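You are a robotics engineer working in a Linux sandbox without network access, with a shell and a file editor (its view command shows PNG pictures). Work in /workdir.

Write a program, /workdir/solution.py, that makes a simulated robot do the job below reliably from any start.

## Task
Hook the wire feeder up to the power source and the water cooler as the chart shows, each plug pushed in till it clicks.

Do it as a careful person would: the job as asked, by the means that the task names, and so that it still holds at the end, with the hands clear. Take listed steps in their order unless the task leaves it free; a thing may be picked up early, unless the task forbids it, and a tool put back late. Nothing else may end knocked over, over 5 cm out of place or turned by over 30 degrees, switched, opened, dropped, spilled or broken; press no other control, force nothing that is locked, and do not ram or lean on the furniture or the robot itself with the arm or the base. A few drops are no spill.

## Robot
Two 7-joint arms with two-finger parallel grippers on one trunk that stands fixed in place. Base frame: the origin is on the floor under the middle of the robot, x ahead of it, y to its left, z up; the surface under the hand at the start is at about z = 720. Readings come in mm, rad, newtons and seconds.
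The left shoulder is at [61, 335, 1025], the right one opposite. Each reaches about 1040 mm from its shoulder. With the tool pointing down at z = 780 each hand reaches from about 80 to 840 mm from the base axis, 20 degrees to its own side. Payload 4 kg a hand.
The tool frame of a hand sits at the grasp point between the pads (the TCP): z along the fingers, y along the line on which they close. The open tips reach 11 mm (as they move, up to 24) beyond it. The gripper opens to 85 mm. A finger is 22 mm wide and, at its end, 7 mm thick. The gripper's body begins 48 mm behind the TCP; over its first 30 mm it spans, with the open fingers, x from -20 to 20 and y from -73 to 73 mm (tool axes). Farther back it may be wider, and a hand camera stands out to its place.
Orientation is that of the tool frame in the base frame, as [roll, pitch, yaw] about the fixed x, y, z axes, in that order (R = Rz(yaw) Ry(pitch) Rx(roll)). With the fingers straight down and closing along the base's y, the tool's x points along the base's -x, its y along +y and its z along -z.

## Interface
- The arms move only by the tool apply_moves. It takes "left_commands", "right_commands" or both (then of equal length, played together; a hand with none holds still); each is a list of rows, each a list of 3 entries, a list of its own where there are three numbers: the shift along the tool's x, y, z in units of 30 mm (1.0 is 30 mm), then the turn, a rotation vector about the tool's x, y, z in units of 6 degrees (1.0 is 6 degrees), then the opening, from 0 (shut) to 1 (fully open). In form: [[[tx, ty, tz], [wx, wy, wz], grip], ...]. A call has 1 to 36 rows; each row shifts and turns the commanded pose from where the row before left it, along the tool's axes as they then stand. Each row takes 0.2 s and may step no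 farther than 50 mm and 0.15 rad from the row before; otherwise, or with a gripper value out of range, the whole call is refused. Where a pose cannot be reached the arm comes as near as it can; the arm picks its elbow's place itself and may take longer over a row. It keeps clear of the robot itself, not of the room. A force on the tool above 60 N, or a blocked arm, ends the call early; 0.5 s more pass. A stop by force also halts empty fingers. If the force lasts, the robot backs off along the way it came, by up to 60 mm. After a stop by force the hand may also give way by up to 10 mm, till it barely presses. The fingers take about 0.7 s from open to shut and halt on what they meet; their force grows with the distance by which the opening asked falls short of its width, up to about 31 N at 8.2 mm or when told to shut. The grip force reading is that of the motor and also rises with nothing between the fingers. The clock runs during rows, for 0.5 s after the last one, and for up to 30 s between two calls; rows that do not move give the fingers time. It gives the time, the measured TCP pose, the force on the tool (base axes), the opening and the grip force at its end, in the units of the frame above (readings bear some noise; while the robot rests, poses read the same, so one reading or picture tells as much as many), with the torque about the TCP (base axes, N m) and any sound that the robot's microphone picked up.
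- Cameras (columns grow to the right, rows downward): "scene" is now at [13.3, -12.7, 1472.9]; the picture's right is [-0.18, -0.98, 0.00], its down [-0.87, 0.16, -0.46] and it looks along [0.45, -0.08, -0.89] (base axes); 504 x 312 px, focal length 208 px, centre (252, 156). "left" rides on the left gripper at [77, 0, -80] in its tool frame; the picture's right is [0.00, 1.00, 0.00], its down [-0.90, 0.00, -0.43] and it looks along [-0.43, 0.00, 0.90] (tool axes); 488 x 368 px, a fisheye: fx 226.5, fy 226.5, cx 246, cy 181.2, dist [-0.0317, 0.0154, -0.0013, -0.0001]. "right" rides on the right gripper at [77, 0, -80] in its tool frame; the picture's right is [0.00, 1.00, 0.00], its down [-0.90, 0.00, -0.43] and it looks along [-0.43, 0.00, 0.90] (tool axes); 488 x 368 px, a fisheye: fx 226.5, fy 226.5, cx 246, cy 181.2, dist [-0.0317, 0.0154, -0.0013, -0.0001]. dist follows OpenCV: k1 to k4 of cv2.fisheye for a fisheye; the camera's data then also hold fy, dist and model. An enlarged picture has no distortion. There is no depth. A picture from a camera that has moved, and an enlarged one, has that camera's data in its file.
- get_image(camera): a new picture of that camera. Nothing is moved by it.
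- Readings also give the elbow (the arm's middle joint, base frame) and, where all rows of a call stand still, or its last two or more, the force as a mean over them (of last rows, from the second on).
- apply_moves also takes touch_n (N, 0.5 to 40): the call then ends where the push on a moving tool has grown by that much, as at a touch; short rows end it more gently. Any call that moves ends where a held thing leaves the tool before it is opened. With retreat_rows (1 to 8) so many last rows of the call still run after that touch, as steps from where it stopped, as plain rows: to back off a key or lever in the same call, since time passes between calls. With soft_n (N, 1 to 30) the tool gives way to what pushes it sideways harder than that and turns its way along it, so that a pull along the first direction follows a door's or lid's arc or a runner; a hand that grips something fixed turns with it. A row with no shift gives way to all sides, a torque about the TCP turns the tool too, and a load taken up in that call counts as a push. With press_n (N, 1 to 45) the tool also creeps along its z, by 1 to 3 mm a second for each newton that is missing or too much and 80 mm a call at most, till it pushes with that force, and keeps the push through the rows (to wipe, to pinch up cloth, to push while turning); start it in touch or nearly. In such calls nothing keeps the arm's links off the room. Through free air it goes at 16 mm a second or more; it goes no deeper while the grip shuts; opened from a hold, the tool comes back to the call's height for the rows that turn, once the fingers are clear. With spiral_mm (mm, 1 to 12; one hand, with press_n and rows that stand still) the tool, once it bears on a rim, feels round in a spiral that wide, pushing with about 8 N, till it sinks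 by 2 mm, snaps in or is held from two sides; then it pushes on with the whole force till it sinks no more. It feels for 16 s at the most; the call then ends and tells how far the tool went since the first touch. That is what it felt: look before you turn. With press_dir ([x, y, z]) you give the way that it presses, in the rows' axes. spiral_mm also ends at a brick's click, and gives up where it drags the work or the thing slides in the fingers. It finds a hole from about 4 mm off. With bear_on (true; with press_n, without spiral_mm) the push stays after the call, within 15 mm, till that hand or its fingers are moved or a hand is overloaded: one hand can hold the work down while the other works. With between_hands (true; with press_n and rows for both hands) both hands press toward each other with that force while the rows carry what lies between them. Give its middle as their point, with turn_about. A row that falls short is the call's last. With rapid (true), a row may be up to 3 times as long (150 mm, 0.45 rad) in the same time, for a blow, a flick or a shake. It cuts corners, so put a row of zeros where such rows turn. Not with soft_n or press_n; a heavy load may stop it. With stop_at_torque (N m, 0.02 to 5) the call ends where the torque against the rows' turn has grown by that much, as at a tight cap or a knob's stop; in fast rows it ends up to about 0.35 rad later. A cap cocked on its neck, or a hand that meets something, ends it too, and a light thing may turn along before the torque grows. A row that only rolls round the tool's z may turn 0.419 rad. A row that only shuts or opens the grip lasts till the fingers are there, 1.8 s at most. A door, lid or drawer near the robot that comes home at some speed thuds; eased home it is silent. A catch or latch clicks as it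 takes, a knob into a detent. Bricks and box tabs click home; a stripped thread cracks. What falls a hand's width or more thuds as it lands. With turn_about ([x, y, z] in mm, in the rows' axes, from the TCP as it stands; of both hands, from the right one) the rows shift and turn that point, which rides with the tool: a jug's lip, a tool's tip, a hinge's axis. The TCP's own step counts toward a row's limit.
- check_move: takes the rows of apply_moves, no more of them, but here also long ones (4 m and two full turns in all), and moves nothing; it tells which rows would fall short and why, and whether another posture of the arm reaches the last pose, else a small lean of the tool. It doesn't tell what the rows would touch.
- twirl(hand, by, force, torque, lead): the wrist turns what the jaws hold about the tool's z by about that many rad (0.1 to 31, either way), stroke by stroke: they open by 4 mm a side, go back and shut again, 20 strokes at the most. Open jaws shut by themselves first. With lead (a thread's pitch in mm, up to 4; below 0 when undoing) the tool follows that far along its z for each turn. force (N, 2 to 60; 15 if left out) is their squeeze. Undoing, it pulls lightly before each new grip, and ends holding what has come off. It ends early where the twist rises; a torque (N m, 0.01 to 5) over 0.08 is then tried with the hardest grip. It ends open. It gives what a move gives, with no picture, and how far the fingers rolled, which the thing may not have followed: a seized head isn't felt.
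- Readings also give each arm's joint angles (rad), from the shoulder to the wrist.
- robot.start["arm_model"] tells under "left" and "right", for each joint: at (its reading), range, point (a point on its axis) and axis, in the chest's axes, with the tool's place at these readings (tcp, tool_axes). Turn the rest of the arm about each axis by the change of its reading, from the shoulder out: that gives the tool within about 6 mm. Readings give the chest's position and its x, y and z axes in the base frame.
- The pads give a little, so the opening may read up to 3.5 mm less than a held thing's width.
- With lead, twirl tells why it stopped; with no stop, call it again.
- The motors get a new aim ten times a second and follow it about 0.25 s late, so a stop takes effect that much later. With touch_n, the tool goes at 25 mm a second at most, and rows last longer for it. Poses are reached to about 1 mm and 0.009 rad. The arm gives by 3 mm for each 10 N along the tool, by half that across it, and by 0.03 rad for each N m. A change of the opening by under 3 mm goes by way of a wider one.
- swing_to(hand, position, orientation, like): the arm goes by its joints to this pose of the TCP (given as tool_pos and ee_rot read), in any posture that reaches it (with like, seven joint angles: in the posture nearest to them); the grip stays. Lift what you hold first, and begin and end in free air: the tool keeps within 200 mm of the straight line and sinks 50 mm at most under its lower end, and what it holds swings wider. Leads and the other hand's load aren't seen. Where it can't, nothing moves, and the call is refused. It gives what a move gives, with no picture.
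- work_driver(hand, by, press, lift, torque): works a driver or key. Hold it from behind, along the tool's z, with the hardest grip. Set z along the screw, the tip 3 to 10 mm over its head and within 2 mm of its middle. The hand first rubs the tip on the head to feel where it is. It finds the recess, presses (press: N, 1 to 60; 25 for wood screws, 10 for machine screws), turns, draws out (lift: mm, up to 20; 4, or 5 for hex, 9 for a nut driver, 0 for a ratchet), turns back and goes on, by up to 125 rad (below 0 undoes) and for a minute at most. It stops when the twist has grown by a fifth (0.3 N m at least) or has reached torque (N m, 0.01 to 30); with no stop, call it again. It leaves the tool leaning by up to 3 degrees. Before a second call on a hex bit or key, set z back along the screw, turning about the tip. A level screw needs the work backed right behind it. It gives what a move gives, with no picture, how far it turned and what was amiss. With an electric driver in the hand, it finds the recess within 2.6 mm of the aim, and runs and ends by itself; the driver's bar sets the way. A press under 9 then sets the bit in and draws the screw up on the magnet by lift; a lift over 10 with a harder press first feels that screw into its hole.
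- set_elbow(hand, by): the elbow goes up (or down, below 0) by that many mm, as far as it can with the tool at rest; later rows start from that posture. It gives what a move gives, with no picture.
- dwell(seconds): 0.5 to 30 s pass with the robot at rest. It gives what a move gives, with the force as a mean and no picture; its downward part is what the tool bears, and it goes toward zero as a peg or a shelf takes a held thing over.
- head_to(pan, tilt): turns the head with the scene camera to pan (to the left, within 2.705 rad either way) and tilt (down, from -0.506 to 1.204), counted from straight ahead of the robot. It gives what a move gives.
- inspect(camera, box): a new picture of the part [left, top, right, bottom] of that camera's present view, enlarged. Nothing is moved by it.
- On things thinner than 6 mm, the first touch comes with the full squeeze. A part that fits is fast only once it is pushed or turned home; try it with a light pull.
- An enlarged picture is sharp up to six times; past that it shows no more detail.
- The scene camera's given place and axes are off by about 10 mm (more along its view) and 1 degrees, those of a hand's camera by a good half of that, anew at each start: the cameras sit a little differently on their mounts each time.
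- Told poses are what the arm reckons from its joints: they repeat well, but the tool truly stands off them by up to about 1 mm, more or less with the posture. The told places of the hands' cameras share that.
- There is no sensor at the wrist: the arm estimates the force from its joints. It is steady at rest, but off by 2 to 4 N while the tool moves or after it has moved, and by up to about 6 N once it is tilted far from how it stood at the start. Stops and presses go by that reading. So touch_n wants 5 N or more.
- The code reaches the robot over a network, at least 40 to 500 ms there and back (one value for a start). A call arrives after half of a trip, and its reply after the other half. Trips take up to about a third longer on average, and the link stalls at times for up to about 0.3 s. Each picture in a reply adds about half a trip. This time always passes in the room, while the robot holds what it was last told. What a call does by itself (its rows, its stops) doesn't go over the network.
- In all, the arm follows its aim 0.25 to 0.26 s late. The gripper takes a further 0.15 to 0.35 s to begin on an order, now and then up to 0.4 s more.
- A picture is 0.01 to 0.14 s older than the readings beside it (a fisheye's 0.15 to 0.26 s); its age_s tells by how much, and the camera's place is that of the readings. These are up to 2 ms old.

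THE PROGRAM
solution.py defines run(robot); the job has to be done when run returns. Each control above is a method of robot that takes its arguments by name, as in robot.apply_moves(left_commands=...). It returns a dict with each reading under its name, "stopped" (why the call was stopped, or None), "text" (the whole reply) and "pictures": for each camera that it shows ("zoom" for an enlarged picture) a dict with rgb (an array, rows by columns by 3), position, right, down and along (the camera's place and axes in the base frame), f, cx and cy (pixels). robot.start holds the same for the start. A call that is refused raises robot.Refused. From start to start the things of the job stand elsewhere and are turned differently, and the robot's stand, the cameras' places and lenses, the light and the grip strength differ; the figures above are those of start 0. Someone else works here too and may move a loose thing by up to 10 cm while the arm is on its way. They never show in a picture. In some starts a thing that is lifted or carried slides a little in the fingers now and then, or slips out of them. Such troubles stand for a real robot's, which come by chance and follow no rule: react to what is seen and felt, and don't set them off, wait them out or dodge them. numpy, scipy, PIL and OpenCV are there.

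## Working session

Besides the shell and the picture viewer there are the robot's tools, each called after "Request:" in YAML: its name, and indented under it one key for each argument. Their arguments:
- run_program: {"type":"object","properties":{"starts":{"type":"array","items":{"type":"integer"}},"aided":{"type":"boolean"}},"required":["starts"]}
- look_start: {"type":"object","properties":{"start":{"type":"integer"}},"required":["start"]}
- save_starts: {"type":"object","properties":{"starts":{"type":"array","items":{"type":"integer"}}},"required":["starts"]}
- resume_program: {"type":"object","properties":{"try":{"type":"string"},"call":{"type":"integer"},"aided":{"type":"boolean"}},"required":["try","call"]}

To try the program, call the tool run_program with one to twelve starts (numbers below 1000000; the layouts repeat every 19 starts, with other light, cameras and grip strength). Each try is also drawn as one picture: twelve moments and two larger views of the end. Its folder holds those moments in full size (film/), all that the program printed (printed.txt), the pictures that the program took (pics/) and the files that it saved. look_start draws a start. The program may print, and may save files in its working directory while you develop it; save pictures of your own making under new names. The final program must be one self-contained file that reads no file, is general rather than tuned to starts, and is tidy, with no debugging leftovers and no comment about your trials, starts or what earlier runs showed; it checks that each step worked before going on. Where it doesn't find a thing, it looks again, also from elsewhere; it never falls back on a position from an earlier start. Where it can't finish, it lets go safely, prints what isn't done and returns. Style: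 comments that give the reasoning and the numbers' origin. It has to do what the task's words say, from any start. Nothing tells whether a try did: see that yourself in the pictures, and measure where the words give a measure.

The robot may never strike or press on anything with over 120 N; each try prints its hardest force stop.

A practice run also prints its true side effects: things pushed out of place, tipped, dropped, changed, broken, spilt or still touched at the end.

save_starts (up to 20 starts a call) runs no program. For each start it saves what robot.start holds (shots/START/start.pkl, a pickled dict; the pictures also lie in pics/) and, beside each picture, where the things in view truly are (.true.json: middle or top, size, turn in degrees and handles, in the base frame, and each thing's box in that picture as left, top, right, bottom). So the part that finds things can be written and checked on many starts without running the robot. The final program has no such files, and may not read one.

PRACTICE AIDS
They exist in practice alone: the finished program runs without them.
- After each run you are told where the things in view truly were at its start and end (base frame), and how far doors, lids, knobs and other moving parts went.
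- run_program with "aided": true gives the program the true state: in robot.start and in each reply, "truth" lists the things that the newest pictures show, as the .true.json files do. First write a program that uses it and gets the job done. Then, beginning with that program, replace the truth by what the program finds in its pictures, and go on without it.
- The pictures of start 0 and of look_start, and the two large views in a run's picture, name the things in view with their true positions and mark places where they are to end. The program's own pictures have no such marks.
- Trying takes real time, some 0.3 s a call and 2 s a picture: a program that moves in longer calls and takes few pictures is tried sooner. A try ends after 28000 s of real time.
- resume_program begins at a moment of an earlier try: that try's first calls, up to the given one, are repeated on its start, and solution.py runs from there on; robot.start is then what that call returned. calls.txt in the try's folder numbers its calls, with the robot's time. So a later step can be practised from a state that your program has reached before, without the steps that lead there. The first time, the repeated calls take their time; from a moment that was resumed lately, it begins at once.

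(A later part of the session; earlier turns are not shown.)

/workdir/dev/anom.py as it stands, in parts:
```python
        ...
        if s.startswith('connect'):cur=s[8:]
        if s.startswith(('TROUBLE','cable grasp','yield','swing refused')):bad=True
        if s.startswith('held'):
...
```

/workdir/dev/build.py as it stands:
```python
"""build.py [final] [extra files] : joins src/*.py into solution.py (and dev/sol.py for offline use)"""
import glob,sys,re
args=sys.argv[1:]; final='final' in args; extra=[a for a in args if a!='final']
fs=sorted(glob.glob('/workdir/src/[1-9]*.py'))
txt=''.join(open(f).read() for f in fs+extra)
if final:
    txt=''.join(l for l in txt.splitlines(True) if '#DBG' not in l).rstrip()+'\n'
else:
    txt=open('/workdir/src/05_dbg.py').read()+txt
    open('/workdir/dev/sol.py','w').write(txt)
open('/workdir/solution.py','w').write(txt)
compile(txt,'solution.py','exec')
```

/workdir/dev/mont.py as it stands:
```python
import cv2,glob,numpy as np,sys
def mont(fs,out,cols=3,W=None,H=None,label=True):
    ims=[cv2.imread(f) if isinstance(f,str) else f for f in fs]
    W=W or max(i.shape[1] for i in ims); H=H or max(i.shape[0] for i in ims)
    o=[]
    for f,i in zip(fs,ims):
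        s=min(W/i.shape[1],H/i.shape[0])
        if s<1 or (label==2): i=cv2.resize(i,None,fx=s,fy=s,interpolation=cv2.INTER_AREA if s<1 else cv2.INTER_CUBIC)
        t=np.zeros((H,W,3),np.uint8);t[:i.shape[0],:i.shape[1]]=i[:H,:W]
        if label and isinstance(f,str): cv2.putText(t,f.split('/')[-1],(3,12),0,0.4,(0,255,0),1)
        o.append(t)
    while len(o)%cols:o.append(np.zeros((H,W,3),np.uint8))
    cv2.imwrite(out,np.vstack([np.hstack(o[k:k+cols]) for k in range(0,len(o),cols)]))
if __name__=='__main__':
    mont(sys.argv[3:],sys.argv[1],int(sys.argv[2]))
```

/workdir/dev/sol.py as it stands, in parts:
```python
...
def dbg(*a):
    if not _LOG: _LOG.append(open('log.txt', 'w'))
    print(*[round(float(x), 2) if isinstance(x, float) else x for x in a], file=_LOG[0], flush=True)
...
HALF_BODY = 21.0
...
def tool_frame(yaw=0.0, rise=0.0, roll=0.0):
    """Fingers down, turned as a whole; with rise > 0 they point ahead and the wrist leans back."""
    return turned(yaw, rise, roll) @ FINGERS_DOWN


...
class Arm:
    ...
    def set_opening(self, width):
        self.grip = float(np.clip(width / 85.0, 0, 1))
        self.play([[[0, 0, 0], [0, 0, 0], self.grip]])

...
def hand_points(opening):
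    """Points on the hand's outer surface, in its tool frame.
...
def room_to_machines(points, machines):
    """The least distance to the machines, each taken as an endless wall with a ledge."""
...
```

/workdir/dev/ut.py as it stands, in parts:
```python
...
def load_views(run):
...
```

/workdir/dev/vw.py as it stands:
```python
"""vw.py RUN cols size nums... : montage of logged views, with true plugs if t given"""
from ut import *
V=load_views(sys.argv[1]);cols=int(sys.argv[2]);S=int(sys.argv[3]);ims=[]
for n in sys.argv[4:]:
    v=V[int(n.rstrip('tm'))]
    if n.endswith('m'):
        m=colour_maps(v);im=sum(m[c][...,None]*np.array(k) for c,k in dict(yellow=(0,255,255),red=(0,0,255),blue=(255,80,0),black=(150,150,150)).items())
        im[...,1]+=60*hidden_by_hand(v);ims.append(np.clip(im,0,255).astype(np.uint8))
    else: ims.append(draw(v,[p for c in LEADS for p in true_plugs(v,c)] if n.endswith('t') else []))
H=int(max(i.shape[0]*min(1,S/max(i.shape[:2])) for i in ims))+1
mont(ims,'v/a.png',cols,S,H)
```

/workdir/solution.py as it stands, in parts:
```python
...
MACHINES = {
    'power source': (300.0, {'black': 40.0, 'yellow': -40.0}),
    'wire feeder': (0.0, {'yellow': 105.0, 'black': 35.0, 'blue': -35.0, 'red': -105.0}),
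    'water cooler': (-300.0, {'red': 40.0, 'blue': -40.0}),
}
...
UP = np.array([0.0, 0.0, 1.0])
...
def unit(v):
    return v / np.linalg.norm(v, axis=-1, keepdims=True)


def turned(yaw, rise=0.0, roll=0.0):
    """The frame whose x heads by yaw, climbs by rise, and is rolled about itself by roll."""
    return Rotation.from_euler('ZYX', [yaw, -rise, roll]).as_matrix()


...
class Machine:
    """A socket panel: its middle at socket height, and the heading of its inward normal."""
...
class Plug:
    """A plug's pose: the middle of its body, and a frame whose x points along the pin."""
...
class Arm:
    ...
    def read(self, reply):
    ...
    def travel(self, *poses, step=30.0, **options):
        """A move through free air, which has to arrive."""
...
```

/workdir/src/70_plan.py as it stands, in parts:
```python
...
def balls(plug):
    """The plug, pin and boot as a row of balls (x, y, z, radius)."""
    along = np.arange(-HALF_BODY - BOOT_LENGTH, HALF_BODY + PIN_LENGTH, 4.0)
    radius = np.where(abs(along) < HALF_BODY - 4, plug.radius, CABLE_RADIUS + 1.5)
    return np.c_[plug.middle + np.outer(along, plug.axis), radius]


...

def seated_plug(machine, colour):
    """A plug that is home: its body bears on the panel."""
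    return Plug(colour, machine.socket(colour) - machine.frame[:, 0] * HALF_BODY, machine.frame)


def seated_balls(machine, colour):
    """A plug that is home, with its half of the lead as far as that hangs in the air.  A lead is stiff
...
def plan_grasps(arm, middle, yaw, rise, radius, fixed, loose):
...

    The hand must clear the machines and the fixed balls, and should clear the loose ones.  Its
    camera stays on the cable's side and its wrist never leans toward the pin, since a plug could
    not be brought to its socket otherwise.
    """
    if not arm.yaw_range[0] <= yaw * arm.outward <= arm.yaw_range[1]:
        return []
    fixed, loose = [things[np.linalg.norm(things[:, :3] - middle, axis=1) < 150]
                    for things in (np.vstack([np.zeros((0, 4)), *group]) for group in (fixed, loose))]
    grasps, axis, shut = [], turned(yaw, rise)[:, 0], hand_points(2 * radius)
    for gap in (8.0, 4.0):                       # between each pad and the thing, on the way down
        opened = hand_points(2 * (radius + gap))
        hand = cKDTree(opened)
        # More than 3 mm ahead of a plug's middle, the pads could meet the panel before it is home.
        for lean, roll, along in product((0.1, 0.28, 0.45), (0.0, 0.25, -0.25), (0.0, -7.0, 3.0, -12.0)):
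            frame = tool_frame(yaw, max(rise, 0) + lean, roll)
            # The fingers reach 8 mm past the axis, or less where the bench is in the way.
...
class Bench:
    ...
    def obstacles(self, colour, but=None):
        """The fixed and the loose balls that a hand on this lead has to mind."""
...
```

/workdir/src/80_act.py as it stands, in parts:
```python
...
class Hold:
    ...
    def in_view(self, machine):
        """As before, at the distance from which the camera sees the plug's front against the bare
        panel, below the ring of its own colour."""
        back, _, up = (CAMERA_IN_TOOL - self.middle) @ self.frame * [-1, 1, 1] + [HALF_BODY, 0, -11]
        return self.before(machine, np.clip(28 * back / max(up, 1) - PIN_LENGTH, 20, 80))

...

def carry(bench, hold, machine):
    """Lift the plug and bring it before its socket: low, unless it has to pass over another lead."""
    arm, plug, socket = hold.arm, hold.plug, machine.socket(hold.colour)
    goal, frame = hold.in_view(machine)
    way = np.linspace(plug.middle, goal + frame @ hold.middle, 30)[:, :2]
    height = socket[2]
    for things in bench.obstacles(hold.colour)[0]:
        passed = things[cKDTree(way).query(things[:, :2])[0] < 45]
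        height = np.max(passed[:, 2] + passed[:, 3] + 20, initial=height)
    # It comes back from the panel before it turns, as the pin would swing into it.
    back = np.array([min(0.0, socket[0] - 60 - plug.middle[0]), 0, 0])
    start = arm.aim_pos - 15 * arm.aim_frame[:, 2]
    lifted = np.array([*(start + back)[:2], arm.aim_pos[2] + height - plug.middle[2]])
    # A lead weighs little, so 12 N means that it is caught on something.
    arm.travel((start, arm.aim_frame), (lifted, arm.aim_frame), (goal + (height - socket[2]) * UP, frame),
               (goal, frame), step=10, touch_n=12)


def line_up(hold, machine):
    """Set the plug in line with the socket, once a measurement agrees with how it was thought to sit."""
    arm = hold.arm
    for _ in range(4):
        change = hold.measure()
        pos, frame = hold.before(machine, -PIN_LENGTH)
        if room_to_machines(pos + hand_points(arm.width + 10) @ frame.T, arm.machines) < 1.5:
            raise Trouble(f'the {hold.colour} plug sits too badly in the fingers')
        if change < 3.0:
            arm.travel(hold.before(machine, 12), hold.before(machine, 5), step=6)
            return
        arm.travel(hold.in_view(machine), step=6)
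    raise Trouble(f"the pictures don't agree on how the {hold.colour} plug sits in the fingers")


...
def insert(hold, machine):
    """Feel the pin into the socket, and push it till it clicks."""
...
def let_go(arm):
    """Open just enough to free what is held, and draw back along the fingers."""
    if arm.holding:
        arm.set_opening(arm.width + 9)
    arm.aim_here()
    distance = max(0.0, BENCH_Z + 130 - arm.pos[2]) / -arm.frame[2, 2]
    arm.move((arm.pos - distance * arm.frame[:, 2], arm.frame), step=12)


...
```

View /workdir/v/a.png

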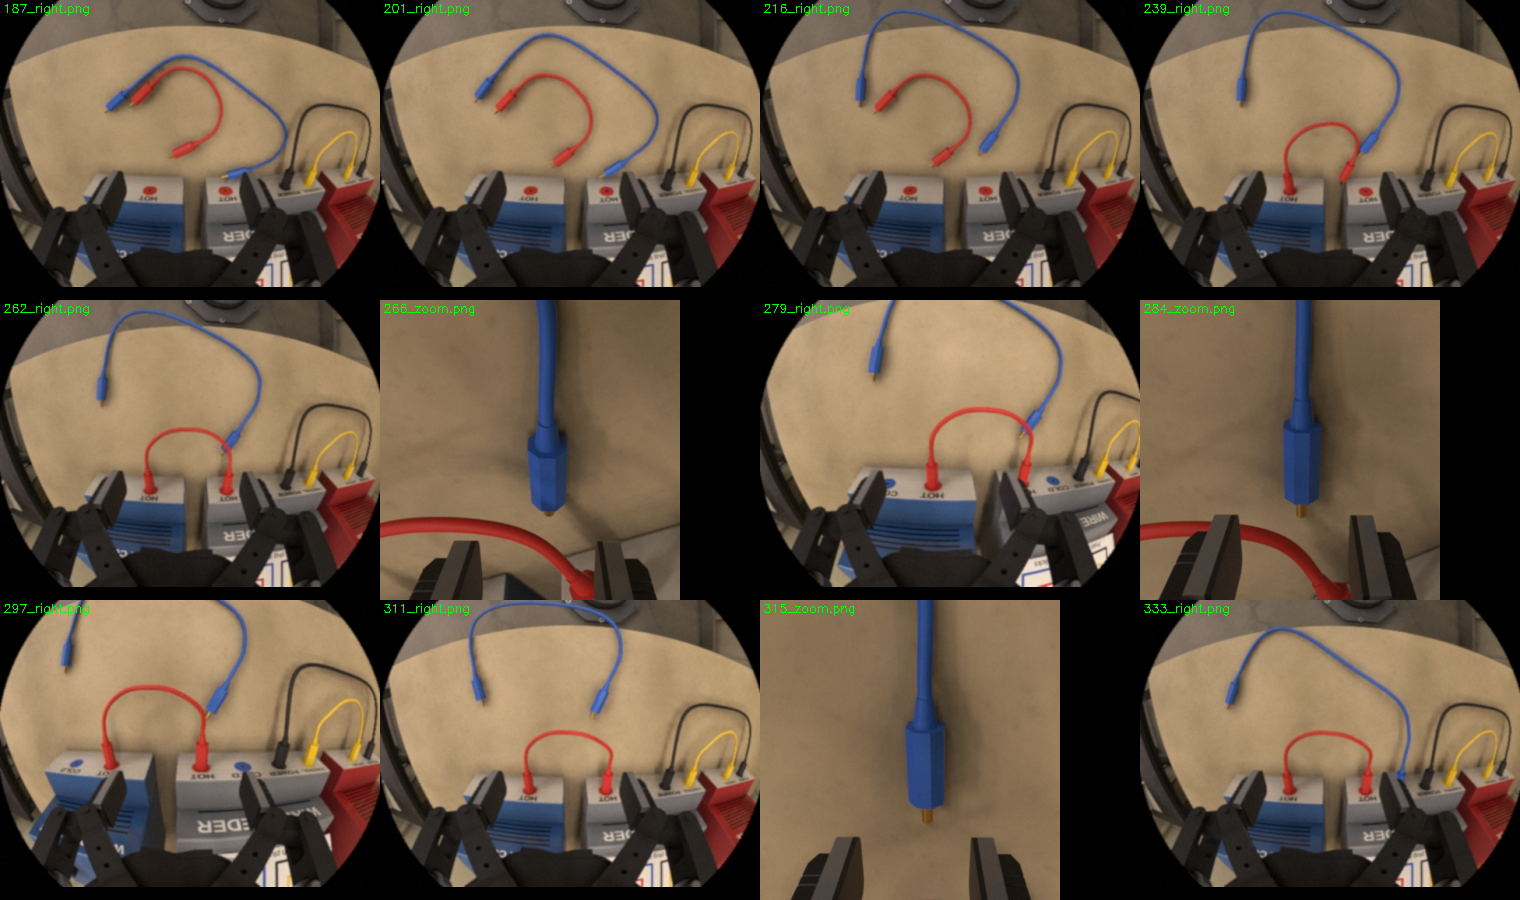

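```bash
cd /workdir; cp solution.py dev/final_021.py; python3 - <<'E'
def sub(p,a,b):
    s=open(p).read();assert a in s,a;open(p,'w').write(s.replace(a,b))
p='src/80_act.py';s=open(p).read()
old=s[s.index("def carry(bench, hold, machine):"):s.index("def line_up(")]
new='''def way_out(plug, fixed):
    """How far to draw the plug back along itself, so that it rises without hooking a lead that is in."""
    own, backward = balls(plug), -unit(plug.axis * [1, 1, 0])

    def merit(distance):
        apart = np.linalg.norm((own[:, :3] + distance * backward)[:, None, :2] - fixed[:, :2], axis=-1)
        # 12 mm of room cover the error of a lead's reckoned curve; more is not worth the way.
        return np.min(apart - own[:, 3:] - fixed[:, 3], initial=12.0) - distance / 10

    return max(range(0, 71, 5), key=merit) * backward


def carry(bench, hold, machine):
    """Lift the plug and bring it before its socket: low, unless it has to pass over another lead."""
    arm, plug, socket = hold.arm, hold.plug, machine.socket(hold.colour)
    goal, frame = hold.in_view(machine)
    fixed = joined(bench.obstacles(hold.colour)[0])
    out = way_out(plug, fixed)
    dbg('   way out', out)  #DBG
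    way = np.linspace(plug.middle + out, goal + frame @ hold.middle, 30)[:, :2]
    passed = fixed[cKDTree(way).query(fixed[:, :2])[0] < 45]
    height = np.max(passed[:, 2] + passed[:, 3] + 20, initial=socket[2])
    # It comes back from the panel before it turns, as the pin would swing into it.
    back = np.array([min(0.0, socket[0] - 60 - plug.middle[0] - out[0]), 0, 0])
    free = arm.aim_pos - 12 * arm.aim_frame[:, 2] + out
    lifted = np.array([*(free + back)[:2], arm.aim_pos[2] + height - plug.middle[2]])
    # A lead weighs little, so 12 N means that it is caught on something.
    arm.travel(*[(pos, arm.aim_frame) for pos in (free - out, free, lifted)], (goal + (height - socket[2]) * UP, frame),
               (goal, frame), step=10, touch_n=12)


'''
sub(p,old,new)
p='src/70_plan.py'
sub(p,'''def seated_plug(machine, colour):''','''def joined(groups):
    return np.vstack([np.zeros((0, 4)), *groups])


def seated_plug(machine, colour):''')
sub(p,"""                    for things in (np.vstack([np.zeros((0, 4)), *group]) for group in (fixed, loose))]""","""                    for things in (joined(fixed), joined(loose))]""")
E
python3 dev/build.py; cat > dev/t_out.py <<'E'
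from ut import *
ms={n:Machine(n,[615,5+o,770]) for n,(o,_) in MACHINES.items()}
fx=joined([seated_balls(ms[n],'red') for n in ('wire feeder','water cooler')])
for p,y in (((478,-252,729),0.3),((505,-90,729),-0.6),((570,-300,729),0),((570,-285,729),0),((400,-200,729),0)):
    print(p,way_out(Plug('blue',p,turned(y)),fx), way_out(Plug('blue',p,turned(y)),joined([])))
print(cKDTree(np.zeros((3,2))).query(joined([])[:,:2]))
E
python3 dev/t_out.py; sed -i "s/('TROUBLE','cable grasp','yield','swing refused')):bad=True/('TROUBLE','cable grasp','yield','swing refused')):bad=True\n        if s.startswith('way out'):bad=np.linalg.norm(n)>1/" dev/anom.py
```

```text
(478, -252, 729) [-19.11  -5.91  -0.  ] [-0. -0. -0.]
(505, -90, 729) [-24.76  16.94   0.  ] [-0.  0.  0.]
(570, -300, 729) [-0. -0. -0.] [-0. -0. -0.]
(570, -285, 729) [-0. -0. -0.] [-0. -0. -0.]
(400, -200, 729) [-0. -0. -0.] [-0. -0. -0.]
(array([], dtype=float64), array([], dtype=int64))
```

Request:
run_program:
  starts: [1013,1014,234,26,45,253]
  aided: true

```text
start 1013: the program ran to its end; ended at 508 s after 261 calls; force stops 0; side effects: none; picture: runs/022_start1013/film.png
truly, at the start (base frame, mm): black power lead middle [345.0, 167.0, 725.0]; black power lead plug middle [465.0, 327.0, 731.0], turned -87.0 degrees; black power lead plug middle [484.0, 23.0, 731.0], turned -86.0 degrees; yellow control lead middle [396.0, 203.0, 724.0]; yellow control lead plug middle [504.0, 234.0, 730.0], turned -117.0 degrees; yellow control lead plug middle [434.0, 96.0, 730.0], turned -117.0 degrees; blue hose middle [443.0, -145.0, 724.0]; blue hose plug middle [572.0, -290.0, 729.0], turned -91.0 degrees; blue hose plug middle [576.0, 15.0, 729.0], turned -90.0 degrees;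 red hose middle [497.0, -102.0, 725.0]; red hose plug middle [583.0, -175.0, 729.0], turned -87.0 degrees; red hose plug middle [574.0, -21.0, 729.0], turned -87.0 degrees; hook-up chart middle [781.0, 23.0, 960.0], turned -93.0 degrees
truly, at the end (base frame, mm): black power lead middle [467.0, 193.0, 746.0]; black power lead plug middle [594.0, 345.0, 770.0], turned -90.0 degrees; black power lead plug middle [594.0, 40.0, 769.0], turned -90.0 degrees; yellow control lead middle [512.0, 188.0, 765.0]; yellow control lead plug middle [594.0, 265.0, 770.0], turned -90.0 degrees; yellow control lead plug middle [594.0, 110.0, 770.0], turned -90.0 degrees; blue hose middle [467.0, -191.0, 744.0]; blue hose plug middle [595.0, -335.0, 770.0], turned -90.0 degrees; blue hose plug middle [594.0, -30.0, 770.0], turned -90.0 degrees; red hose middle [512.0, -177.0, 766.0]; red hose plug middle [595.0, -255.0, 770.0], turned -90.0 degrees; red hose plug middle [594.0, -100.0, 770.0], turned -90.0 degrees
All eight plugs are clicked in.

start 1014: the program ran to its end; ended at 608 s after 306 calls; force stops 0; side effects: none; picture: runs/022_start1014/film.png
truly, at the start (base frame, mm): black power lead middle [440.0, 181.0, 725.0]; black power lead plug middle [579.0, 325.0, 731.0], turned -93.0 degrees; black power lead plug middle [561.0, 21.0, 731.0], turned -93.0 degrees; yellow control lead middle [541.0, 86.0, 724.0]; yellow control lead plug middle [587.0, 184.0, 730.0], turned -65.0 degrees; yellow control lead plug middle [651.0, 43.0, 730.0], turned -65.0 degrees; blue hose middle [469.0, -130.0, 724.0]; blue hose plug middle [542.0, -310.0, 729.0], turned -106.0 degrees; blue hose plug middle [645.0, -29.0, 729.0], turned -108.0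 degrees; red hose middle [613.0, -128.0, 725.0]; red hose plug middle [578.0, -229.0, 729.0], turned -155.0 degrees; red hose plug middle [701.0, -186.0, 729.0], turned -170.0 degrees
truly, at the end (base frame, mm): black power lead middle [567.0, 192.0, 746.0]; black power lead plug middle [694.0, 345.0, 769.0], turned -90.0 degrees; black power lead plug middle [694.0, 40.0, 770.0], turned -90.0 degrees; yellow control lead middle [611.0, 194.0, 767.0]; yellow control lead plug middle [694.0, 265.0, 771.0], turned -89.0 degrees; yellow control lead plug middle [694.0, 110.0, 771.0], turned -90.0 degrees; blue hose middle [569.0, -184.0, 743.0]; blue hose plug middle [695.0, -335.0, 770.0], turned -90.0 degrees; blue hose plug middle [694.0, -30.0, 770.0], turned -90.0 degrees; red hose middle [614.0, -177.0, 765.0]; red hose plug middle [694.0, -255.0, 770.0], turned -89.0 degrees; red hose plug middle [694.0, -99.0, 770.0], turned -91.0 degrees
Setback: the fingers met something 15 mm short of the grip.
All eight plugs are clicked in.

start 234: the program ran to its end; ended at 427 s after 249 calls; force stops 0; side effects: none; picture: runs/022_start234/film.png
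truly, at the start (base frame, mm): black power lead middle [345.0, 167.0, 725.0]; black power lead plug middle [465.0, 327.0, 731.0], turned -87.0 degrees; black power lead plug middle [484.0, 23.0, 731.0], turned -86.0 degrees; yellow control lead middle [396.0, 203.0, 724.0]; yellow control lead plug middle [504.0, 234.0, 730.0], turned -117.0 degrees; yellow control lead plug middle [434.0, 96.0, 730.0], turned -117.0 degrees; blue hose middle [443.0, -145.0, 724.0]; blue hose plug middle [572.0, -290.0, 729.0], turned -91.0 degrees; blue hose plug middle [576.0, 15.0, 729.0], turned -90.0 degrees; red hose middle [497.0, -102.0, 725.0]; red hose plug middle [583.0, -175.0, 729.0], turned -87.0 degrees; red hose plug middle [574.0, -21.0, 729.0], turned -87.0 degrees; hook-up chart middle [781.0, 23.0, 960.0], turned -93.0 degrees
truly, at the end (base frame, mm): black power lead middle [467.0, 193.0, 746.0]; black power lead plug middle [594.0, 345.0, 770.0], turned -90.0 degrees; black power lead plug middle [594.0, 40.0, 769.0], turned -90.0 degrees; yellow control lead middle [512.0, 187.0, 766.0]; yellow control lead plug middle [594.0, 265.0, 770.0], turned -90.0 degrees; yellow control lead plug middle [594.0, 110.0, 770.0], turned -90.0 degrees; blue hose middle [467.0, -192.0, 743.0]; blue hose plug middle [595.0, -335.0, 770.0], turned -90.0 degrees; blue hose plug middle [594.0, -30.0, 770.0], turned -90.0 degrees; red hose middle [512.0, -177.0, 765.0]; red hose plug middle [595.0, -255.0, 770.0], turned -90.0 degrees; red hose plug middle [594.0, -100.0, 770.0], turned -90.0 degrees
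All eight plugs are clicked in.

start 26: the program ran to its end; ended at 569 s after 297 calls; force stops 0; side effects: none; picture: runs/022_start26/film.png
truly, at the start (base frame, mm): black power lead middle [440.0, 181.0, 725.0]; black power lead plug middle [579.0, 325.0, 731.0], turned -93.0 degrees; black power lead plug middle [561.0, 21.0, 731.0], turned -93.0 degrees; yellow control lead middle [541.0, 86.0, 724.0]; yellow control lead plug middle [587.0, 184.0, 730.0], turned -65.0 degrees; yellow control lead plug middle [651.0, 43.0, 730.0], turned -65.0 degrees; blue hose middle [469.0, -130.0, 724.0]; blue hose plug middle [542.0, -310.0, 729.0], turned -106.0 degrees; blue hose plug middle [645.0, -29.0, 729.0], turned -108.0 degrees; red hose middle [613.0, -128.0, 725.0]; red hose plug middle [578.0, -229.0, 729.0], turned -155.0 degrees; red hose plug middle [701.0, -186.0, 729.0], turned -170.0 degrees
truly, at the end (base frame, mm): black power lead middle [567.0, 192.0, 746.0]; black power lead plug middle [694.0, 345.0, 770.0], turned -90.0 degrees; black power lead plug middle [694.0, 40.0, 769.0], turned -90.0 degrees; yellow control lead middle [612.0, 194.0, 766.0]; yellow control lead plug middle [694.0, 265.0, 770.0], turned -90.0 degrees; yellow control lead plug middle [694.0, 110.0, 770.0], turned -90.0 degrees; blue hose middle [569.0, -185.0, 744.0]; blue hose plug middle [695.0, -335.0, 770.0], turned -90.0 degrees; blue hose plug middle [694.0, -30.0, 770.0], turned -90.0 degrees; red hose middle [613.0, -177.0, 765.0]; red hose plug middle [695.0, -255.0, 770.0], turned -90.0 degrees; red hose plug middle [694.0, -99.0, 770.0], turned -90.0 degrees
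All eight plugs are clicked in.

start 45: the program ran to its end; ended at 658 s after 301 calls; force stops 0; side effects: none; picture: runs/022_start45/film.png
truly, at the start (base frame, mm): black power lead middle [440.0, 181.0, 725.0]; black power lead plug middle [579.0, 325.0, 731.0], turned -93.0 degrees; black power lead plug middle [561.0, 21.0, 731.0], turned -93.0 degrees; yellow control lead middle [541.0, 86.0, 724.0]; yellow control lead plug middle [587.0, 184.0, 730.0], turned -65.0 degrees; yellow control lead plug middle [651.0, 43.0, 730.0], turned -65.0 degrees; blue hose middle [469.0, -130.0, 724.0]; blue hose plug middle [542.0, -310.0, 729.0], turned -106.0 degrees; blue hose plug middle [645.0, -29.0, 729.0], turned -108.0 degrees; red hose middle [613.0, -128.0, 725.0]; red hose plug middle [578.0, -229.0, 729.0], turned -155.0 degrees; red hose plug middle [701.0, -186.0, 729.0], turned -170.0 degrees
truly, at the end (base frame, mm): black power lead middle [567.0, 192.0, 747.0]; black power lead plug middle [694.0, 345.0, 770.0], turned -90.0 degrees; black power lead plug middle [694.0, 40.0, 769.0], turned -89.0 degrees; yellow control lead middle [612.0, 195.0, 765.0]; yellow control lead plug middle [694.0, 266.0, 771.0], turned -90.0 degrees; yellow control lead plug middle [694.0, 110.0, 770.0], turned -90.0 degrees; blue hose middle [568.0, -184.0, 743.0]; blue hose plug middle [695.0, -335.0, 770.0], turned -90.0 degrees; blue hose plug middle [694.0, -30.0, 770.0], turned -90.0 degrees; red hose middle [614.0, -175.0, 766.0]; red hose plug middle [694.0, -255.0, 769.0], turned -90.0 degrees; red hose plug middle [694.0, -100.0, 769.0], turned -91.0 degrees
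All eight plugs are clicked in.

start 253: the program ran to its end; ended at 457 s after 250 calls; force stops 0; side effects: none; picture: runs/022_start253/film.png
truly, at the start (base frame, mm): black power lead middle [345.0, 167.0, 725.0]; black power lead plug middle [465.0, 327.0, 731.0], turned -87.0 degrees; black power lead plug middle [484.0, 23.0, 731.0], turned -87.0 degrees; yellow control lead middle [396.0, 202.0, 724.0]; yellow control lead plug middle [504.0, 234.0, 730.0], turned -117.0 degrees; yellow control lead plug middle [434.0, 96.0, 730.0], turned -117.0 degrees; blue hose middle [443.0, -145.0, 724.0]; blue hose plug middle [572.0, -290.0, 729.0], turned -91.0 degrees; blue hose plug middle [576.0, 15.0, 729.0], turned -90.0 degrees; red hose middle [497.0, -102.0, 725.0]; red hose plug middle [583.0, -176.0, 729.0], turned -87.0 degrees; red hose plug middle [574.0, -21.0, 729.0], turned -87.0 degrees; hook-up chart middle [781.0, 23.0, 960.0], turned -93.0 degrees
truly, at the end (base frame, mm): black power lead middle [467.0, 193.0, 747.0]; black power lead plug middle [594.0, 345.0, 770.0], turned -90.0 degrees; black power lead plug middle [594.0, 40.0, 770.0], turned -90.0 degrees; yellow control lead middle [512.0, 187.0, 766.0]; yellow control lead plug middle [594.0, 265.0, 770.0], turned -90.0 degrees; yellow control lead plug middle [594.0, 110.0, 771.0], turned -90.0 degrees; blue hose middle [467.0, -192.0, 742.0]; blue hose plug middle [594.0, -335.0, 769.0], turned -90.0 degrees; blue hose plug middle [594.0, -30.0, 770.0], turned -90.0 degrees; red hose middle [512.0, -178.0, 764.0]; red hose plug middle [594.0, -255.0, 770.0], turned -90.0 degrees; red hose plug middle [594.0, -100.0, 770.0], turned -90.0 degrees
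All eight plugs are clicked in.
```

```bash
cd /workdir; python3 dev/anom.py 022 | grep -v " gap " | cut -c1-150
```

```text
022_start1013 held 0.80 8 gaps -0.4..0.8 spirals 2
   v42 [black power source] yield
   v52 [red water cooler] grasp [ 572.48 -209.24  748.66] [33.52 25.89 -0.  ] 34.48 7.01 6
   v57 [red water cooler] cable grasp [ 496.36 -288.53  746.06] [0.   5.73 0.  ] 24.0 4.11
   v67 [blue water cooler] way out [-24.27  -6.    -0.  ]
022_start1014 held 0.77 9 gaps -0.8..1.0 spirals 4
   v48 [black power source] cable grasp [660.84 -98.6  746.06] [-25.93   5.73  -0.  ] 24.0 3.42
   v51 [black power source] cable grasp [524.18 -62.59 746.06] [55.02  5.73  0.  ] 24.0 3.42
   v61 [red wire feeder] grasp [ 679.82 -134.22  748.35] [-17.92  16.08  -0.  ] 34.48 13.24 28
   v61 [red wire feeder] mv 379s r [ 679.2 -130.6  763.1] [-18.   16.3   0.8] F [-1.4  0.5 -2.1] w 34.8 {'touch_n': 8} stopped in row 17 (right hand):
   v61 [red wire feeder] TROUBLE the fingers met something 15 mm short of the grip
   v64 [red wire feeder] cable grasp [ 623.27 -119.05  746.06] [3.06 5.73 0.  ] 24.0 3.42
   v67 [red wire feeder] cable grasp [642.55 -59.48 746.06] [-48.52   5.73   0.  ] 24.0 3.5
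   v78 [blue wire feeder] way out [-30.28  17.56   0.  ]
022_start234 held 0.76 8 gaps -0.1..1.5 spirals 2
   v0 [] swing refused right 380 400 360
   v42 [black power source] yield
   v52 [red water cooler] grasp [ 572.75 -211.83  748.66] [33.52 25.86  0.  ] 34.48 7.5 6
   v64 [blue water cooler] grasp [ 564.82 -297.58  750.48] [11.66  5.73 14.32] 26.48 12.17 2
022_start253 held 0.75 10 gaps -1.0..2.0 spirals 3
   v42 [black power source] yield
   v52 [red water cooler] grasp [ 572.67 -207.6   748.66] [33.15 25.88 -0.  ] 34.48 7.85 5
   v53 [red water cooler] held red 0.75 [-3.86  1.44  0.85] -1.52 ERR [-0.2  1.1  0.6 -0.3  0.4]
   v65 [blue water cooler] grasp [ 552.67 -297.82  751.5 ] [11.15 16.04 14.32] 26.48 8.12 16
022_start26 held 0.73 8 gaps -2.5..0.9 spirals 4
   v48 [black power source] cable grasp [657.05 -98.8  746.06] [-22.77   5.73   0.  ] 24.0 3.42
   v51 [black power source] cable grasp [585.05  19.64 746.06] [38.4   5.73  0.  ] 24.0 4.19
   v60 [red water cooler] cable grasp [ 636.3  -126.72  746.06] [-11.53   5.73   0.  ] 24.0 3.42
   v60 [red water cooler] mv 385s r [582.6 -24.9 949.5] [ 0.2 -0.   0.2] F [0.2 0.6 0.4] w 85.2   heard: thud
   v69 [red wire feeder] cable grasp [636.92 -42.54 746.06] [-47.64   5.73   0.  ] 24.0 3.42
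   v73 [blue wire feeder] way out [-39.17  22.16  -0.  ]
022_start45 held 0.74 8 gaps -0.5..0.4 spirals 1
   v48 [black power source] cable grasp [ 656.15 -101.07  746.06] [-23.7    5.73   0.  ] 24.0 3.42
   v51 [black power source] cable grasp [576.59  18.43 746.06] [41.84  5.73  0.  ] 24.0 3.42
   v60 [red water cooler] cable grasp [ 611.6  -127.4   746.06] [7.47 5.73 0.  ] 24.0 3.42
   v64 [red wire feeder] grasp [ 662.33 -164.17  750.48] [-47.02   5.76  14.32] 34.48 8.4 7
   v69 [red wire feeder] cable grasp [614.22 -50.8  746.06] [-39.16   5.73  -0.  ] 24.0 3.42
   v73 [blue wire feeder] grasp [ 586.25 -114.    748.66] [-24.87  25.78   0.  ] 34.48 7.79 4
   v73 [blue wire feeder] way out [-49.81  23.32   0.  ]
```

```bash
cd /workdir; grep -c thud runs/0*/log.txt | grep -v ":0"; grep -l thud runs/021*/*.txt; grep -n -B12 -A3 thud runs/022_start26/log.txt | grep -v found | cut -c1-170; python3 dev/vw.py 022_start26 3 460 53 58 59 60 61 62
```

```text
runs/014_start52/log.txt:2
runs/022_start26/log.txt:1
320-   cable grasp [ 636.3  -126.72  746.06] [-11.53   5.73   0.  ] 24.0 3.42
321-      mv 366s r [ 627.9 -124.   836. ] [-11.6   5.5  -0.3] F [ 0.4 -1.3  0.6] w 24.4   
322-      mv 367s r [ 630.5 -124.5  815.3] [-11.6   5.5  -0.3] F [-0.2  0.9  0.2] w 24.4   
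323-      mv 371s r [ 636.3 -125.9  746.3] [-11.6   5.5  -0.3] F [1.2 0.8 0.6] w 24.4 {'touch_n': 8}  
324-      mv 373s r [ 636.3 -125.8  746.2] [-11.6   5.5  -0.3] F [0.6 0.6 0.5] w 6.4   
325-      mv 379s r [ 548.5 -140.4  750.5] [-6.   5.5 -0.2] F [ 0.9  1.6 -0.7] w 6.4 {'touch_n': 7}  
326-      mv 380s r [ 548.6 -140.3  750.5] [-6.   5.4 -0.1] F [ 1.1  2.4 -0.8] w 15.6   
327-      mv 382s r [ 538.2 -139.6  849.8] [-6.   5.6 -0. ] F [ 1.   0.5 -2. ] w 15.6   
328:      mv 385s r [582.6 -24.9 949.5] [ 0.2 -0.   0.2] F [0.2 0.6 0.4] w 85.2   heard: thud
329-      view 61
330-      mv 387s r [ 551.9 -179.8  949.9] [0.1 0.1 0.3] F [ 1.7  1.4 -0.5] w 85.2   
331-      mv 388s r [ 554.7 -178.6  949.4] [ 0.1  0.1 -0.3] F [ 0.5 -0.1 -0.2] w 85.2   
```

View /workdir/v/a.png

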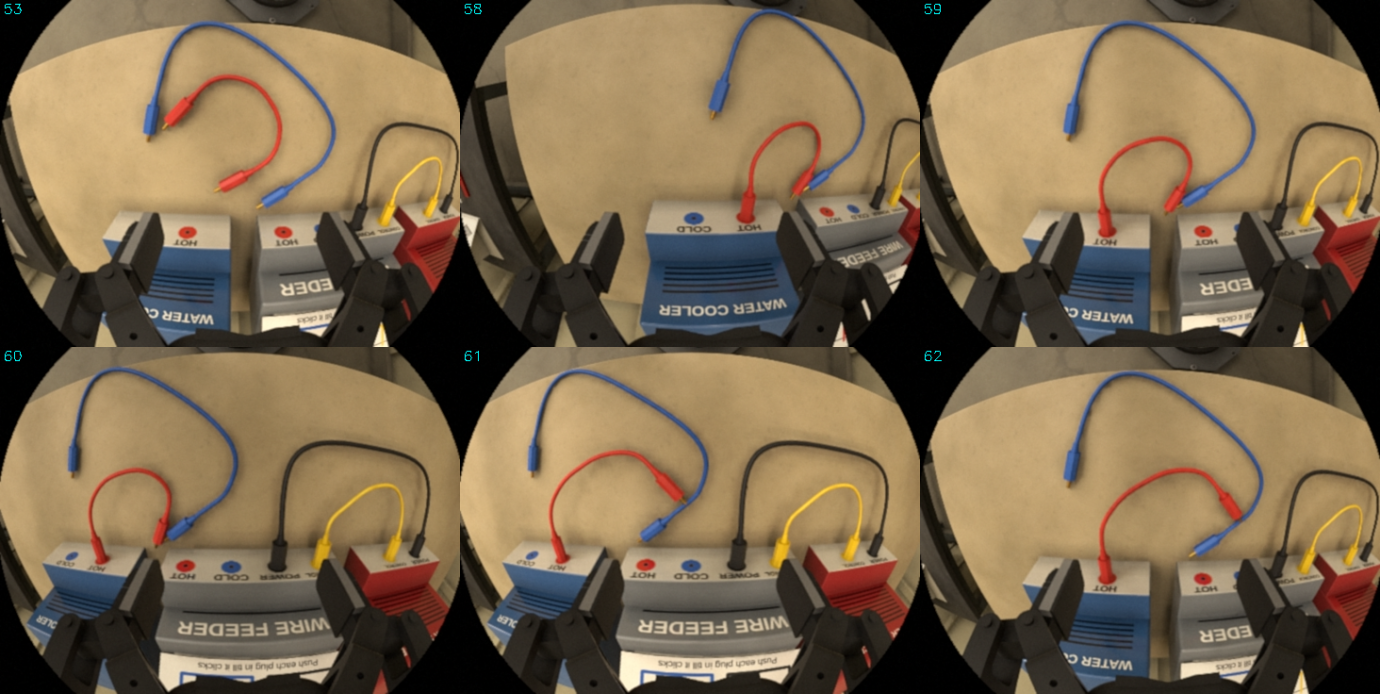

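```bash
cd /workdir; cat > dev/t_tr.py <<'E'
from ut import *
V=load_views(sys.argv[1])
for n in sys.argv[2:]:
    print(n,[(t['name'][:3],np.round(t['centre']).tolist(),round(t['yaw']+90),round(t['tilt']-90)) for t in V[int(n)].d['truth'] if t['name'][:3] in('red','blu')])
E
python3 dev/t_tr.py 022_start26 59 60 61 62 63; grep -B6 thud runs/014_start52/log.txt | cut -c1-150
```

```text
59 [('blu', [542.0, -301.0, 729.0], -16, 0), ('blu', [673.0, -113.0, 729.0], -52, 0), ('red', [695.0, -255.0, 770.0], 0, 0), ('red', [678.0, -146.0, 730.0], -25, 0)]
60 [('blu', [542.0, -301.0, 729.0], -16, 0), ('blu', [673.0, -113.0, 729.0], -52, 0), ('red', [695.0, -255.0, 770.0], 0, 0), ('red', [678.0, -146.0, 730.0], -25, 0)]
61 [('blu', [542.0, -301.0, 729.0], -17, 0), ('blu', [677.0, -91.0, 729.0], -51, 0), ('red', [695.0, -255.0, 770.0], 0, 0), ('red', [604.0, -61.0, 730.0], 41, 0)]
62 [('blu', [542.0, -301.0, 729.0], -17, 0), ('blu', [677.0, -91.0, 729.0], -51, 0), ('red', [695.0, -255.0, 770.0], 0, 0), ('red', [604.0, -61.0, 730.0], 41, 0)]
63 [('blu', [542.0, -301.0, 729.0], -17, 0), ('blu', [677.0, -91.0, 729.0], -51, 0), ('red', [695.0, -255.0, 770.0], 0, 0), ('red', [604.0, -61.0, 730.0], 41, 0)]
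      mv 776s l [381.1 250.4 815.6] [72.1  5.5  0.2] F [1.2 0.7 2.5] w 24.4   
      mv 780s l [383.5 257.1 745.3] [72.2  5.5  0.3] F [-0.9  0.9  1.5] w 24.4 {'touch_n': 8}  
      mv 781s l [383.5 257.1 745.4] [72.2  5.5  0.2] F [-0.2  1.3  0.9] w 7.2   
      mv 785s l [385.9 249.2 750. ] [35.8  5.6  0. ] F [ 0.9  1.3 -0.7] w 7.2 {'touch_n': 7}  
      mv 786s l [385.8 249.3 749.9] [35.9  5.5  0. ] F [ 0.2  2.4 -0.2] w 16.5   
      mv 788s l [378.  243.3 850.2] [35.9  5.6  0. ] F [1.8 1.3 1.5] w 16.5   
      mv 792s l [485.  393.1 952.8] [-0.1  0.2 -0.1] F [0.5 1.8 0.5] w 85.3   heard: thud
--
      mv 1568s l [385.4 240.3 745.4] [74.4  5.9  0.1] F [1.  0.  1.7] w 24.4 {'touch_n': 8}  
      mv 1569s l [385.4 240.3 745.6] [74.4  5.9  0.1] F [-0.1  0.3  2.1] w 7.2   
      mv 1573s l [385.4 240.4 749.3] [37.3  5.5 -0. ] F [2.  1.6 1.1] w 7.2 {'touch_n': 7}  
      mv 1574s l [385.2 240.5 749.3] [37.1  5.8 -0.1] F [0.  0.8 1.4] w 15.9   
      mv 1577s l [376.7 234.7 849.4] [37.2  5.8 -0.2] F [ 0.6  0.7 -0.6] w 16.5   
      mv 1579s l [380.4 429.6 990.1] [ 0.1 -0.  -0.1] F [ 0.3  0.2 -1.4] w 16.5   
      mv 1582s l [486.6 393.8 951.7] [ 0.3 -0.1  0.2] F [-1.   1.3  1.1] w 85.3   heard: thud
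```

```bash
cd /workdir; python3 - <<'E'
def sub(p,a,b):
    s=open(p).read();assert a in s,a;open(p,'w').write(s.replace(a,b))
sub('src/80_act.py','''    """Open just enough to free what is held, and draw back along the fingers."""
    if arm.holding:
        arm.set_opening(arm.width + 9)
''','''    """Free what is held, and draw back along the fingers."""
    if arm.holding:
        # A loose lead springs sideways; in a narrow gap it could jam and ride up with the hand.  But
        # within a plug's length of the panels there is room for only a little.
        room = room_to_machines(arm.pos + hand_points(50) @ arm.frame.T, arm.machines)
        arm.set_opening(50 if room > 2 * HALF_BODY else arm.width + 9)
''')
E
python3 dev/build.py; python3 - <<'E'
import sys;sys.path.insert(0,'/workdir/dev')
from sol import *
m={'a':Machine('wire feeder',[715,0,770])}
for x,yaw in ((548,-0.1),(600,-0.4),(605,0),(620,1.2),(690,0)):print(x,yaw,room_to_machines(np.array([x,0,750])+hand_points(50)@tool_frame(yaw,0.1).T,m).round())
E
```

```text
548 -0.1 127.0
600 -0.4 73.0
605 0 70.0
620 1.2 21.0
690 0 10.0
```

Request:
run_program:
  starts: [26,45,83,64]
  aided: true

```text
start 26: the program ran to its end; ended at 458 s after 255 calls; force stops 0; side effects: none; picture: runs/023_start26/film.png
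truly, at the start (base frame, mm): black power lead middle [440.0, 181.0, 725.0]; black power lead plug middle [579.0, 325.0, 731.0], turned -93.0 degrees; black power lead plug middle [561.0, 21.0, 731.0], turned -93.0 degrees; yellow control lead middle [541.0, 86.0, 724.0]; yellow control lead plug middle [587.0, 184.0, 730.0], turned -65.0 degrees; yellow control lead plug middle [651.0, 43.0, 730.0], turned -65.0 degrees; blue hose middle [469.0, -130.0, 724.0]; blue hose plug middle [542.0, -310.0, 729.0], turned -106.0 degrees; blue hose plug middle [645.0, -29.0, 729.0], turned -108.0 degrees; red hose middle [613.0, -128.0, 725.0]; red hose plug middle [578.0, -229.0, 729.0], turned -155.0 degrees; red hose plug middle [701.0, -186.0, 729.0], turned -170.0 degrees
truly, at the end (base frame, mm): black power lead middle [567.0, 192.0, 747.0]; black power lead plug middle [694.0, 345.0, 770.0], turned -90.0 degrees; black power lead plug middle [694.0, 40.0, 769.0], turned -89.0 degrees; yellow control lead middle [612.0, 195.0, 765.0]; yellow control lead plug middle [694.0, 265.0, 771.0], turned -90.0 degrees; yellow control lead plug middle [694.0, 110.0, 770.0], turned -90.0 degrees; blue hose middle [568.0, -183.0, 745.0]; blue hose plug middle [695.0, -335.0, 770.0], turned -90.0 degrees; blue hose plug middle [694.0, -30.0, 770.0], turned -90.0 degrees; red hose middle [612.0, -175.0, 765.0]; red hose plug middle [693.0, -255.0, 769.0], turned -89.0 degrees; red hose plug middle [694.0, -99.0, 770.0], turned -91.0 degrees
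All eight plugs are clicked in.

start 45: the program ran to its end; ended at 543 s after 259 calls; force stops 0; side effects: none; picture: runs/023_start45/film.png
truly, at the start (base frame, mm): black power lead middle [440.0, 181.0, 725.0]; black power lead plug middle [579.0, 325.0, 731.0], turned -93.0 degrees; black power lead plug middle [561.0, 21.0, 731.0], turned -93.0 degrees; yellow control lead middle [541.0, 86.0, 724.0]; yellow control lead plug middle [587.0, 184.0, 730.0], turned -65.0 degrees; yellow control lead plug middle [651.0, 43.0, 730.0], turned -65.0 degrees; blue hose middle [469.0, -130.0, 724.0]; blue hose plug middle [542.0, -310.0, 729.0], turned -106.0 degrees; blue hose plug middle [645.0, -29.0, 729.0], turned -108.0 degrees; red hose middle [613.0, -128.0, 725.0]; red hose plug middle [578.0, -229.0, 729.0], turned -155.0 degrees; red hose plug middle [701.0, -186.0, 729.0], turned -170.0 degrees
truly, at the end (base frame, mm): black power lead middle [567.0, 192.0, 747.0]; black power lead plug middle [694.0, 345.0, 770.0], turned -90.0 degrees; black power lead plug middle [694.0, 40.0, 770.0], turned -90.0 degrees; yellow control lead middle [612.0, 195.0, 764.0]; yellow control lead plug middle [694.0, 265.0, 770.0], turned -90.0 degrees; yellow control lead plug middle [694.0, 110.0, 770.0], turned -90.0 degrees; blue hose middle [568.0, -182.0, 744.0]; blue hose plug middle [695.0, -335.0, 770.0], turned -90.0 degrees; blue hose plug middle [694.0, -30.0, 770.0], turned -90.0 degrees; red hose middle [613.0, -177.0, 762.0]; red hose plug middle [694.0, -255.0, 769.0], turned -90.0 degrees; red hose plug middle [694.0, -100.0, 770.0], turned -90.0 degrees
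All eight plugs are clicked in.

start 83: the program ran to its end; ended at 563 s after 296 calls; force stops 0; side effects: none; picture: runs/023_start83/film.png
truly, at the start (base frame, mm): black power lead middle [440.0, 181.0, 725.0]; black power lead plug middle [579.0, 325.0, 731.0], turned -93.0 degrees; black power lead plug middle [561.0, 21.0, 731.0], turned -93.0 degrees; yellow control lead middle [541.0, 86.0, 724.0]; yellow control lead plug middle [587.0, 184.0, 730.0], turned -65.0 degrees; yellow control lead plug middle [651.0, 43.0, 730.0], turned -65.0 degrees; blue hose middle [469.0, -130.0, 724.0]; blue hose plug middle [542.0, -310.0, 729.0], turned -106.0 degrees; blue hose plug middle [645.0, -29.0, 729.0], turned -108.0 degrees; red hose middle [613.0, -128.0, 725.0]; red hose plug middle [578.0, -229.0, 729.0], turned -155.0 degrees; red hose plug middle [701.0, -186.0, 729.0], turned -170.0 degrees; hook-up chart middle [888.0, 10.0, 960.0], turned -93.0 degrees
truly, at the end (base frame, mm): black power lead middle [567.0, 192.0, 747.0]; black power lead plug middle [694.0, 345.0, 770.0], turned -90.0 degrees; black power lead plug middle [694.0, 40.0, 770.0], turned -90.0 degrees; yellow control lead middle [612.0, 194.0, 764.0]; yellow control lead plug middle [694.0, 265.0, 771.0], turned -90.0 degrees; yellow control lead plug middle [694.0, 110.0, 770.0], turned -90.0 degrees; blue hose middle [570.0, -182.0, 740.0]; blue hose plug middle [695.0, -335.0, 770.0], turned -90.0 degrees; blue hose plug middle [694.0, -30.0, 770.0], turned -90.0 degrees; red hose middle [613.0, -178.0, 763.0]; red hose plug middle [695.0, -255.0, 770.0], turned -90.0 degrees; red hose plug middle [694.0, -100.0, 770.0], turned -90.0 degrees
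Setback: the fingers met something 4 mm short of the grip.
All eight plugs are clicked in.

start 64: the program ran to its end; ended at 478 s after 251 calls; force stops 0; side effects: none; picture: runs/023_start64/film.png
truly, at the start (base frame, mm): black power lead middle [440.0, 181.0, 725.0]; black power lead plug middle [579.0, 325.0, 731.0], turned -93.0 degrees; black power lead plug middle [561.0, 21.0, 731.0], turned -93.0 degrees; yellow control lead middle [541.0, 86.0, 724.0]; yellow control lead plug middle [587.0, 184.0, 730.0], turned -65.0 degrees; yellow control lead plug middle [651.0, 43.0, 730.0], turned -66.0 degrees; blue hose middle [469.0, -130.0, 724.0]; blue hose plug middle [541.0, -310.0, 729.0], turned -106.0 degrees; blue hose plug middle [645.0, -30.0, 729.0], turned -108.0 degrees; red hose middle [613.0, -129.0, 725.0]; red hose plug middle [578.0, -230.0, 729.0], turned -155.0 degrees; red hose plug middle [701.0, -186.0, 729.0], turned -170.0 degrees; hook-up chart middle [888.0, 10.0, 960.0], turned -93.0 degrees
truly, at the end (base frame, mm): black power lead middle [567.0, 192.0, 746.0]; black power lead plug middle [694.0, 345.0, 770.0], turned -90.0 degrees; black power lead plug middle [694.0, 40.0, 769.0], turned -90.0 degrees; yellow control lead middle [612.0, 194.0, 766.0]; yellow control lead plug middle [695.0, 265.0, 770.0], turned -90.0 degrees; yellow control lead plug middle [694.0, 110.0, 771.0], turned -90.0 degrees; blue hose middle [567.0, -184.0, 746.0]; blue hose plug middle [694.0, -335.0, 770.0], turned -90.0 degrees; blue hose plug middle [694.0, -30.0, 770.0], turned -90.0 degrees; red hose middle [612.0, -177.0, 763.0]; red hose plug middle [694.0, -255.0, 769.0], turned -90.0 degrees;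 red hose plug middle [694.0, -100.0, 770.0], turned -90.0 degrees
All eight plugs are clicked in.
```

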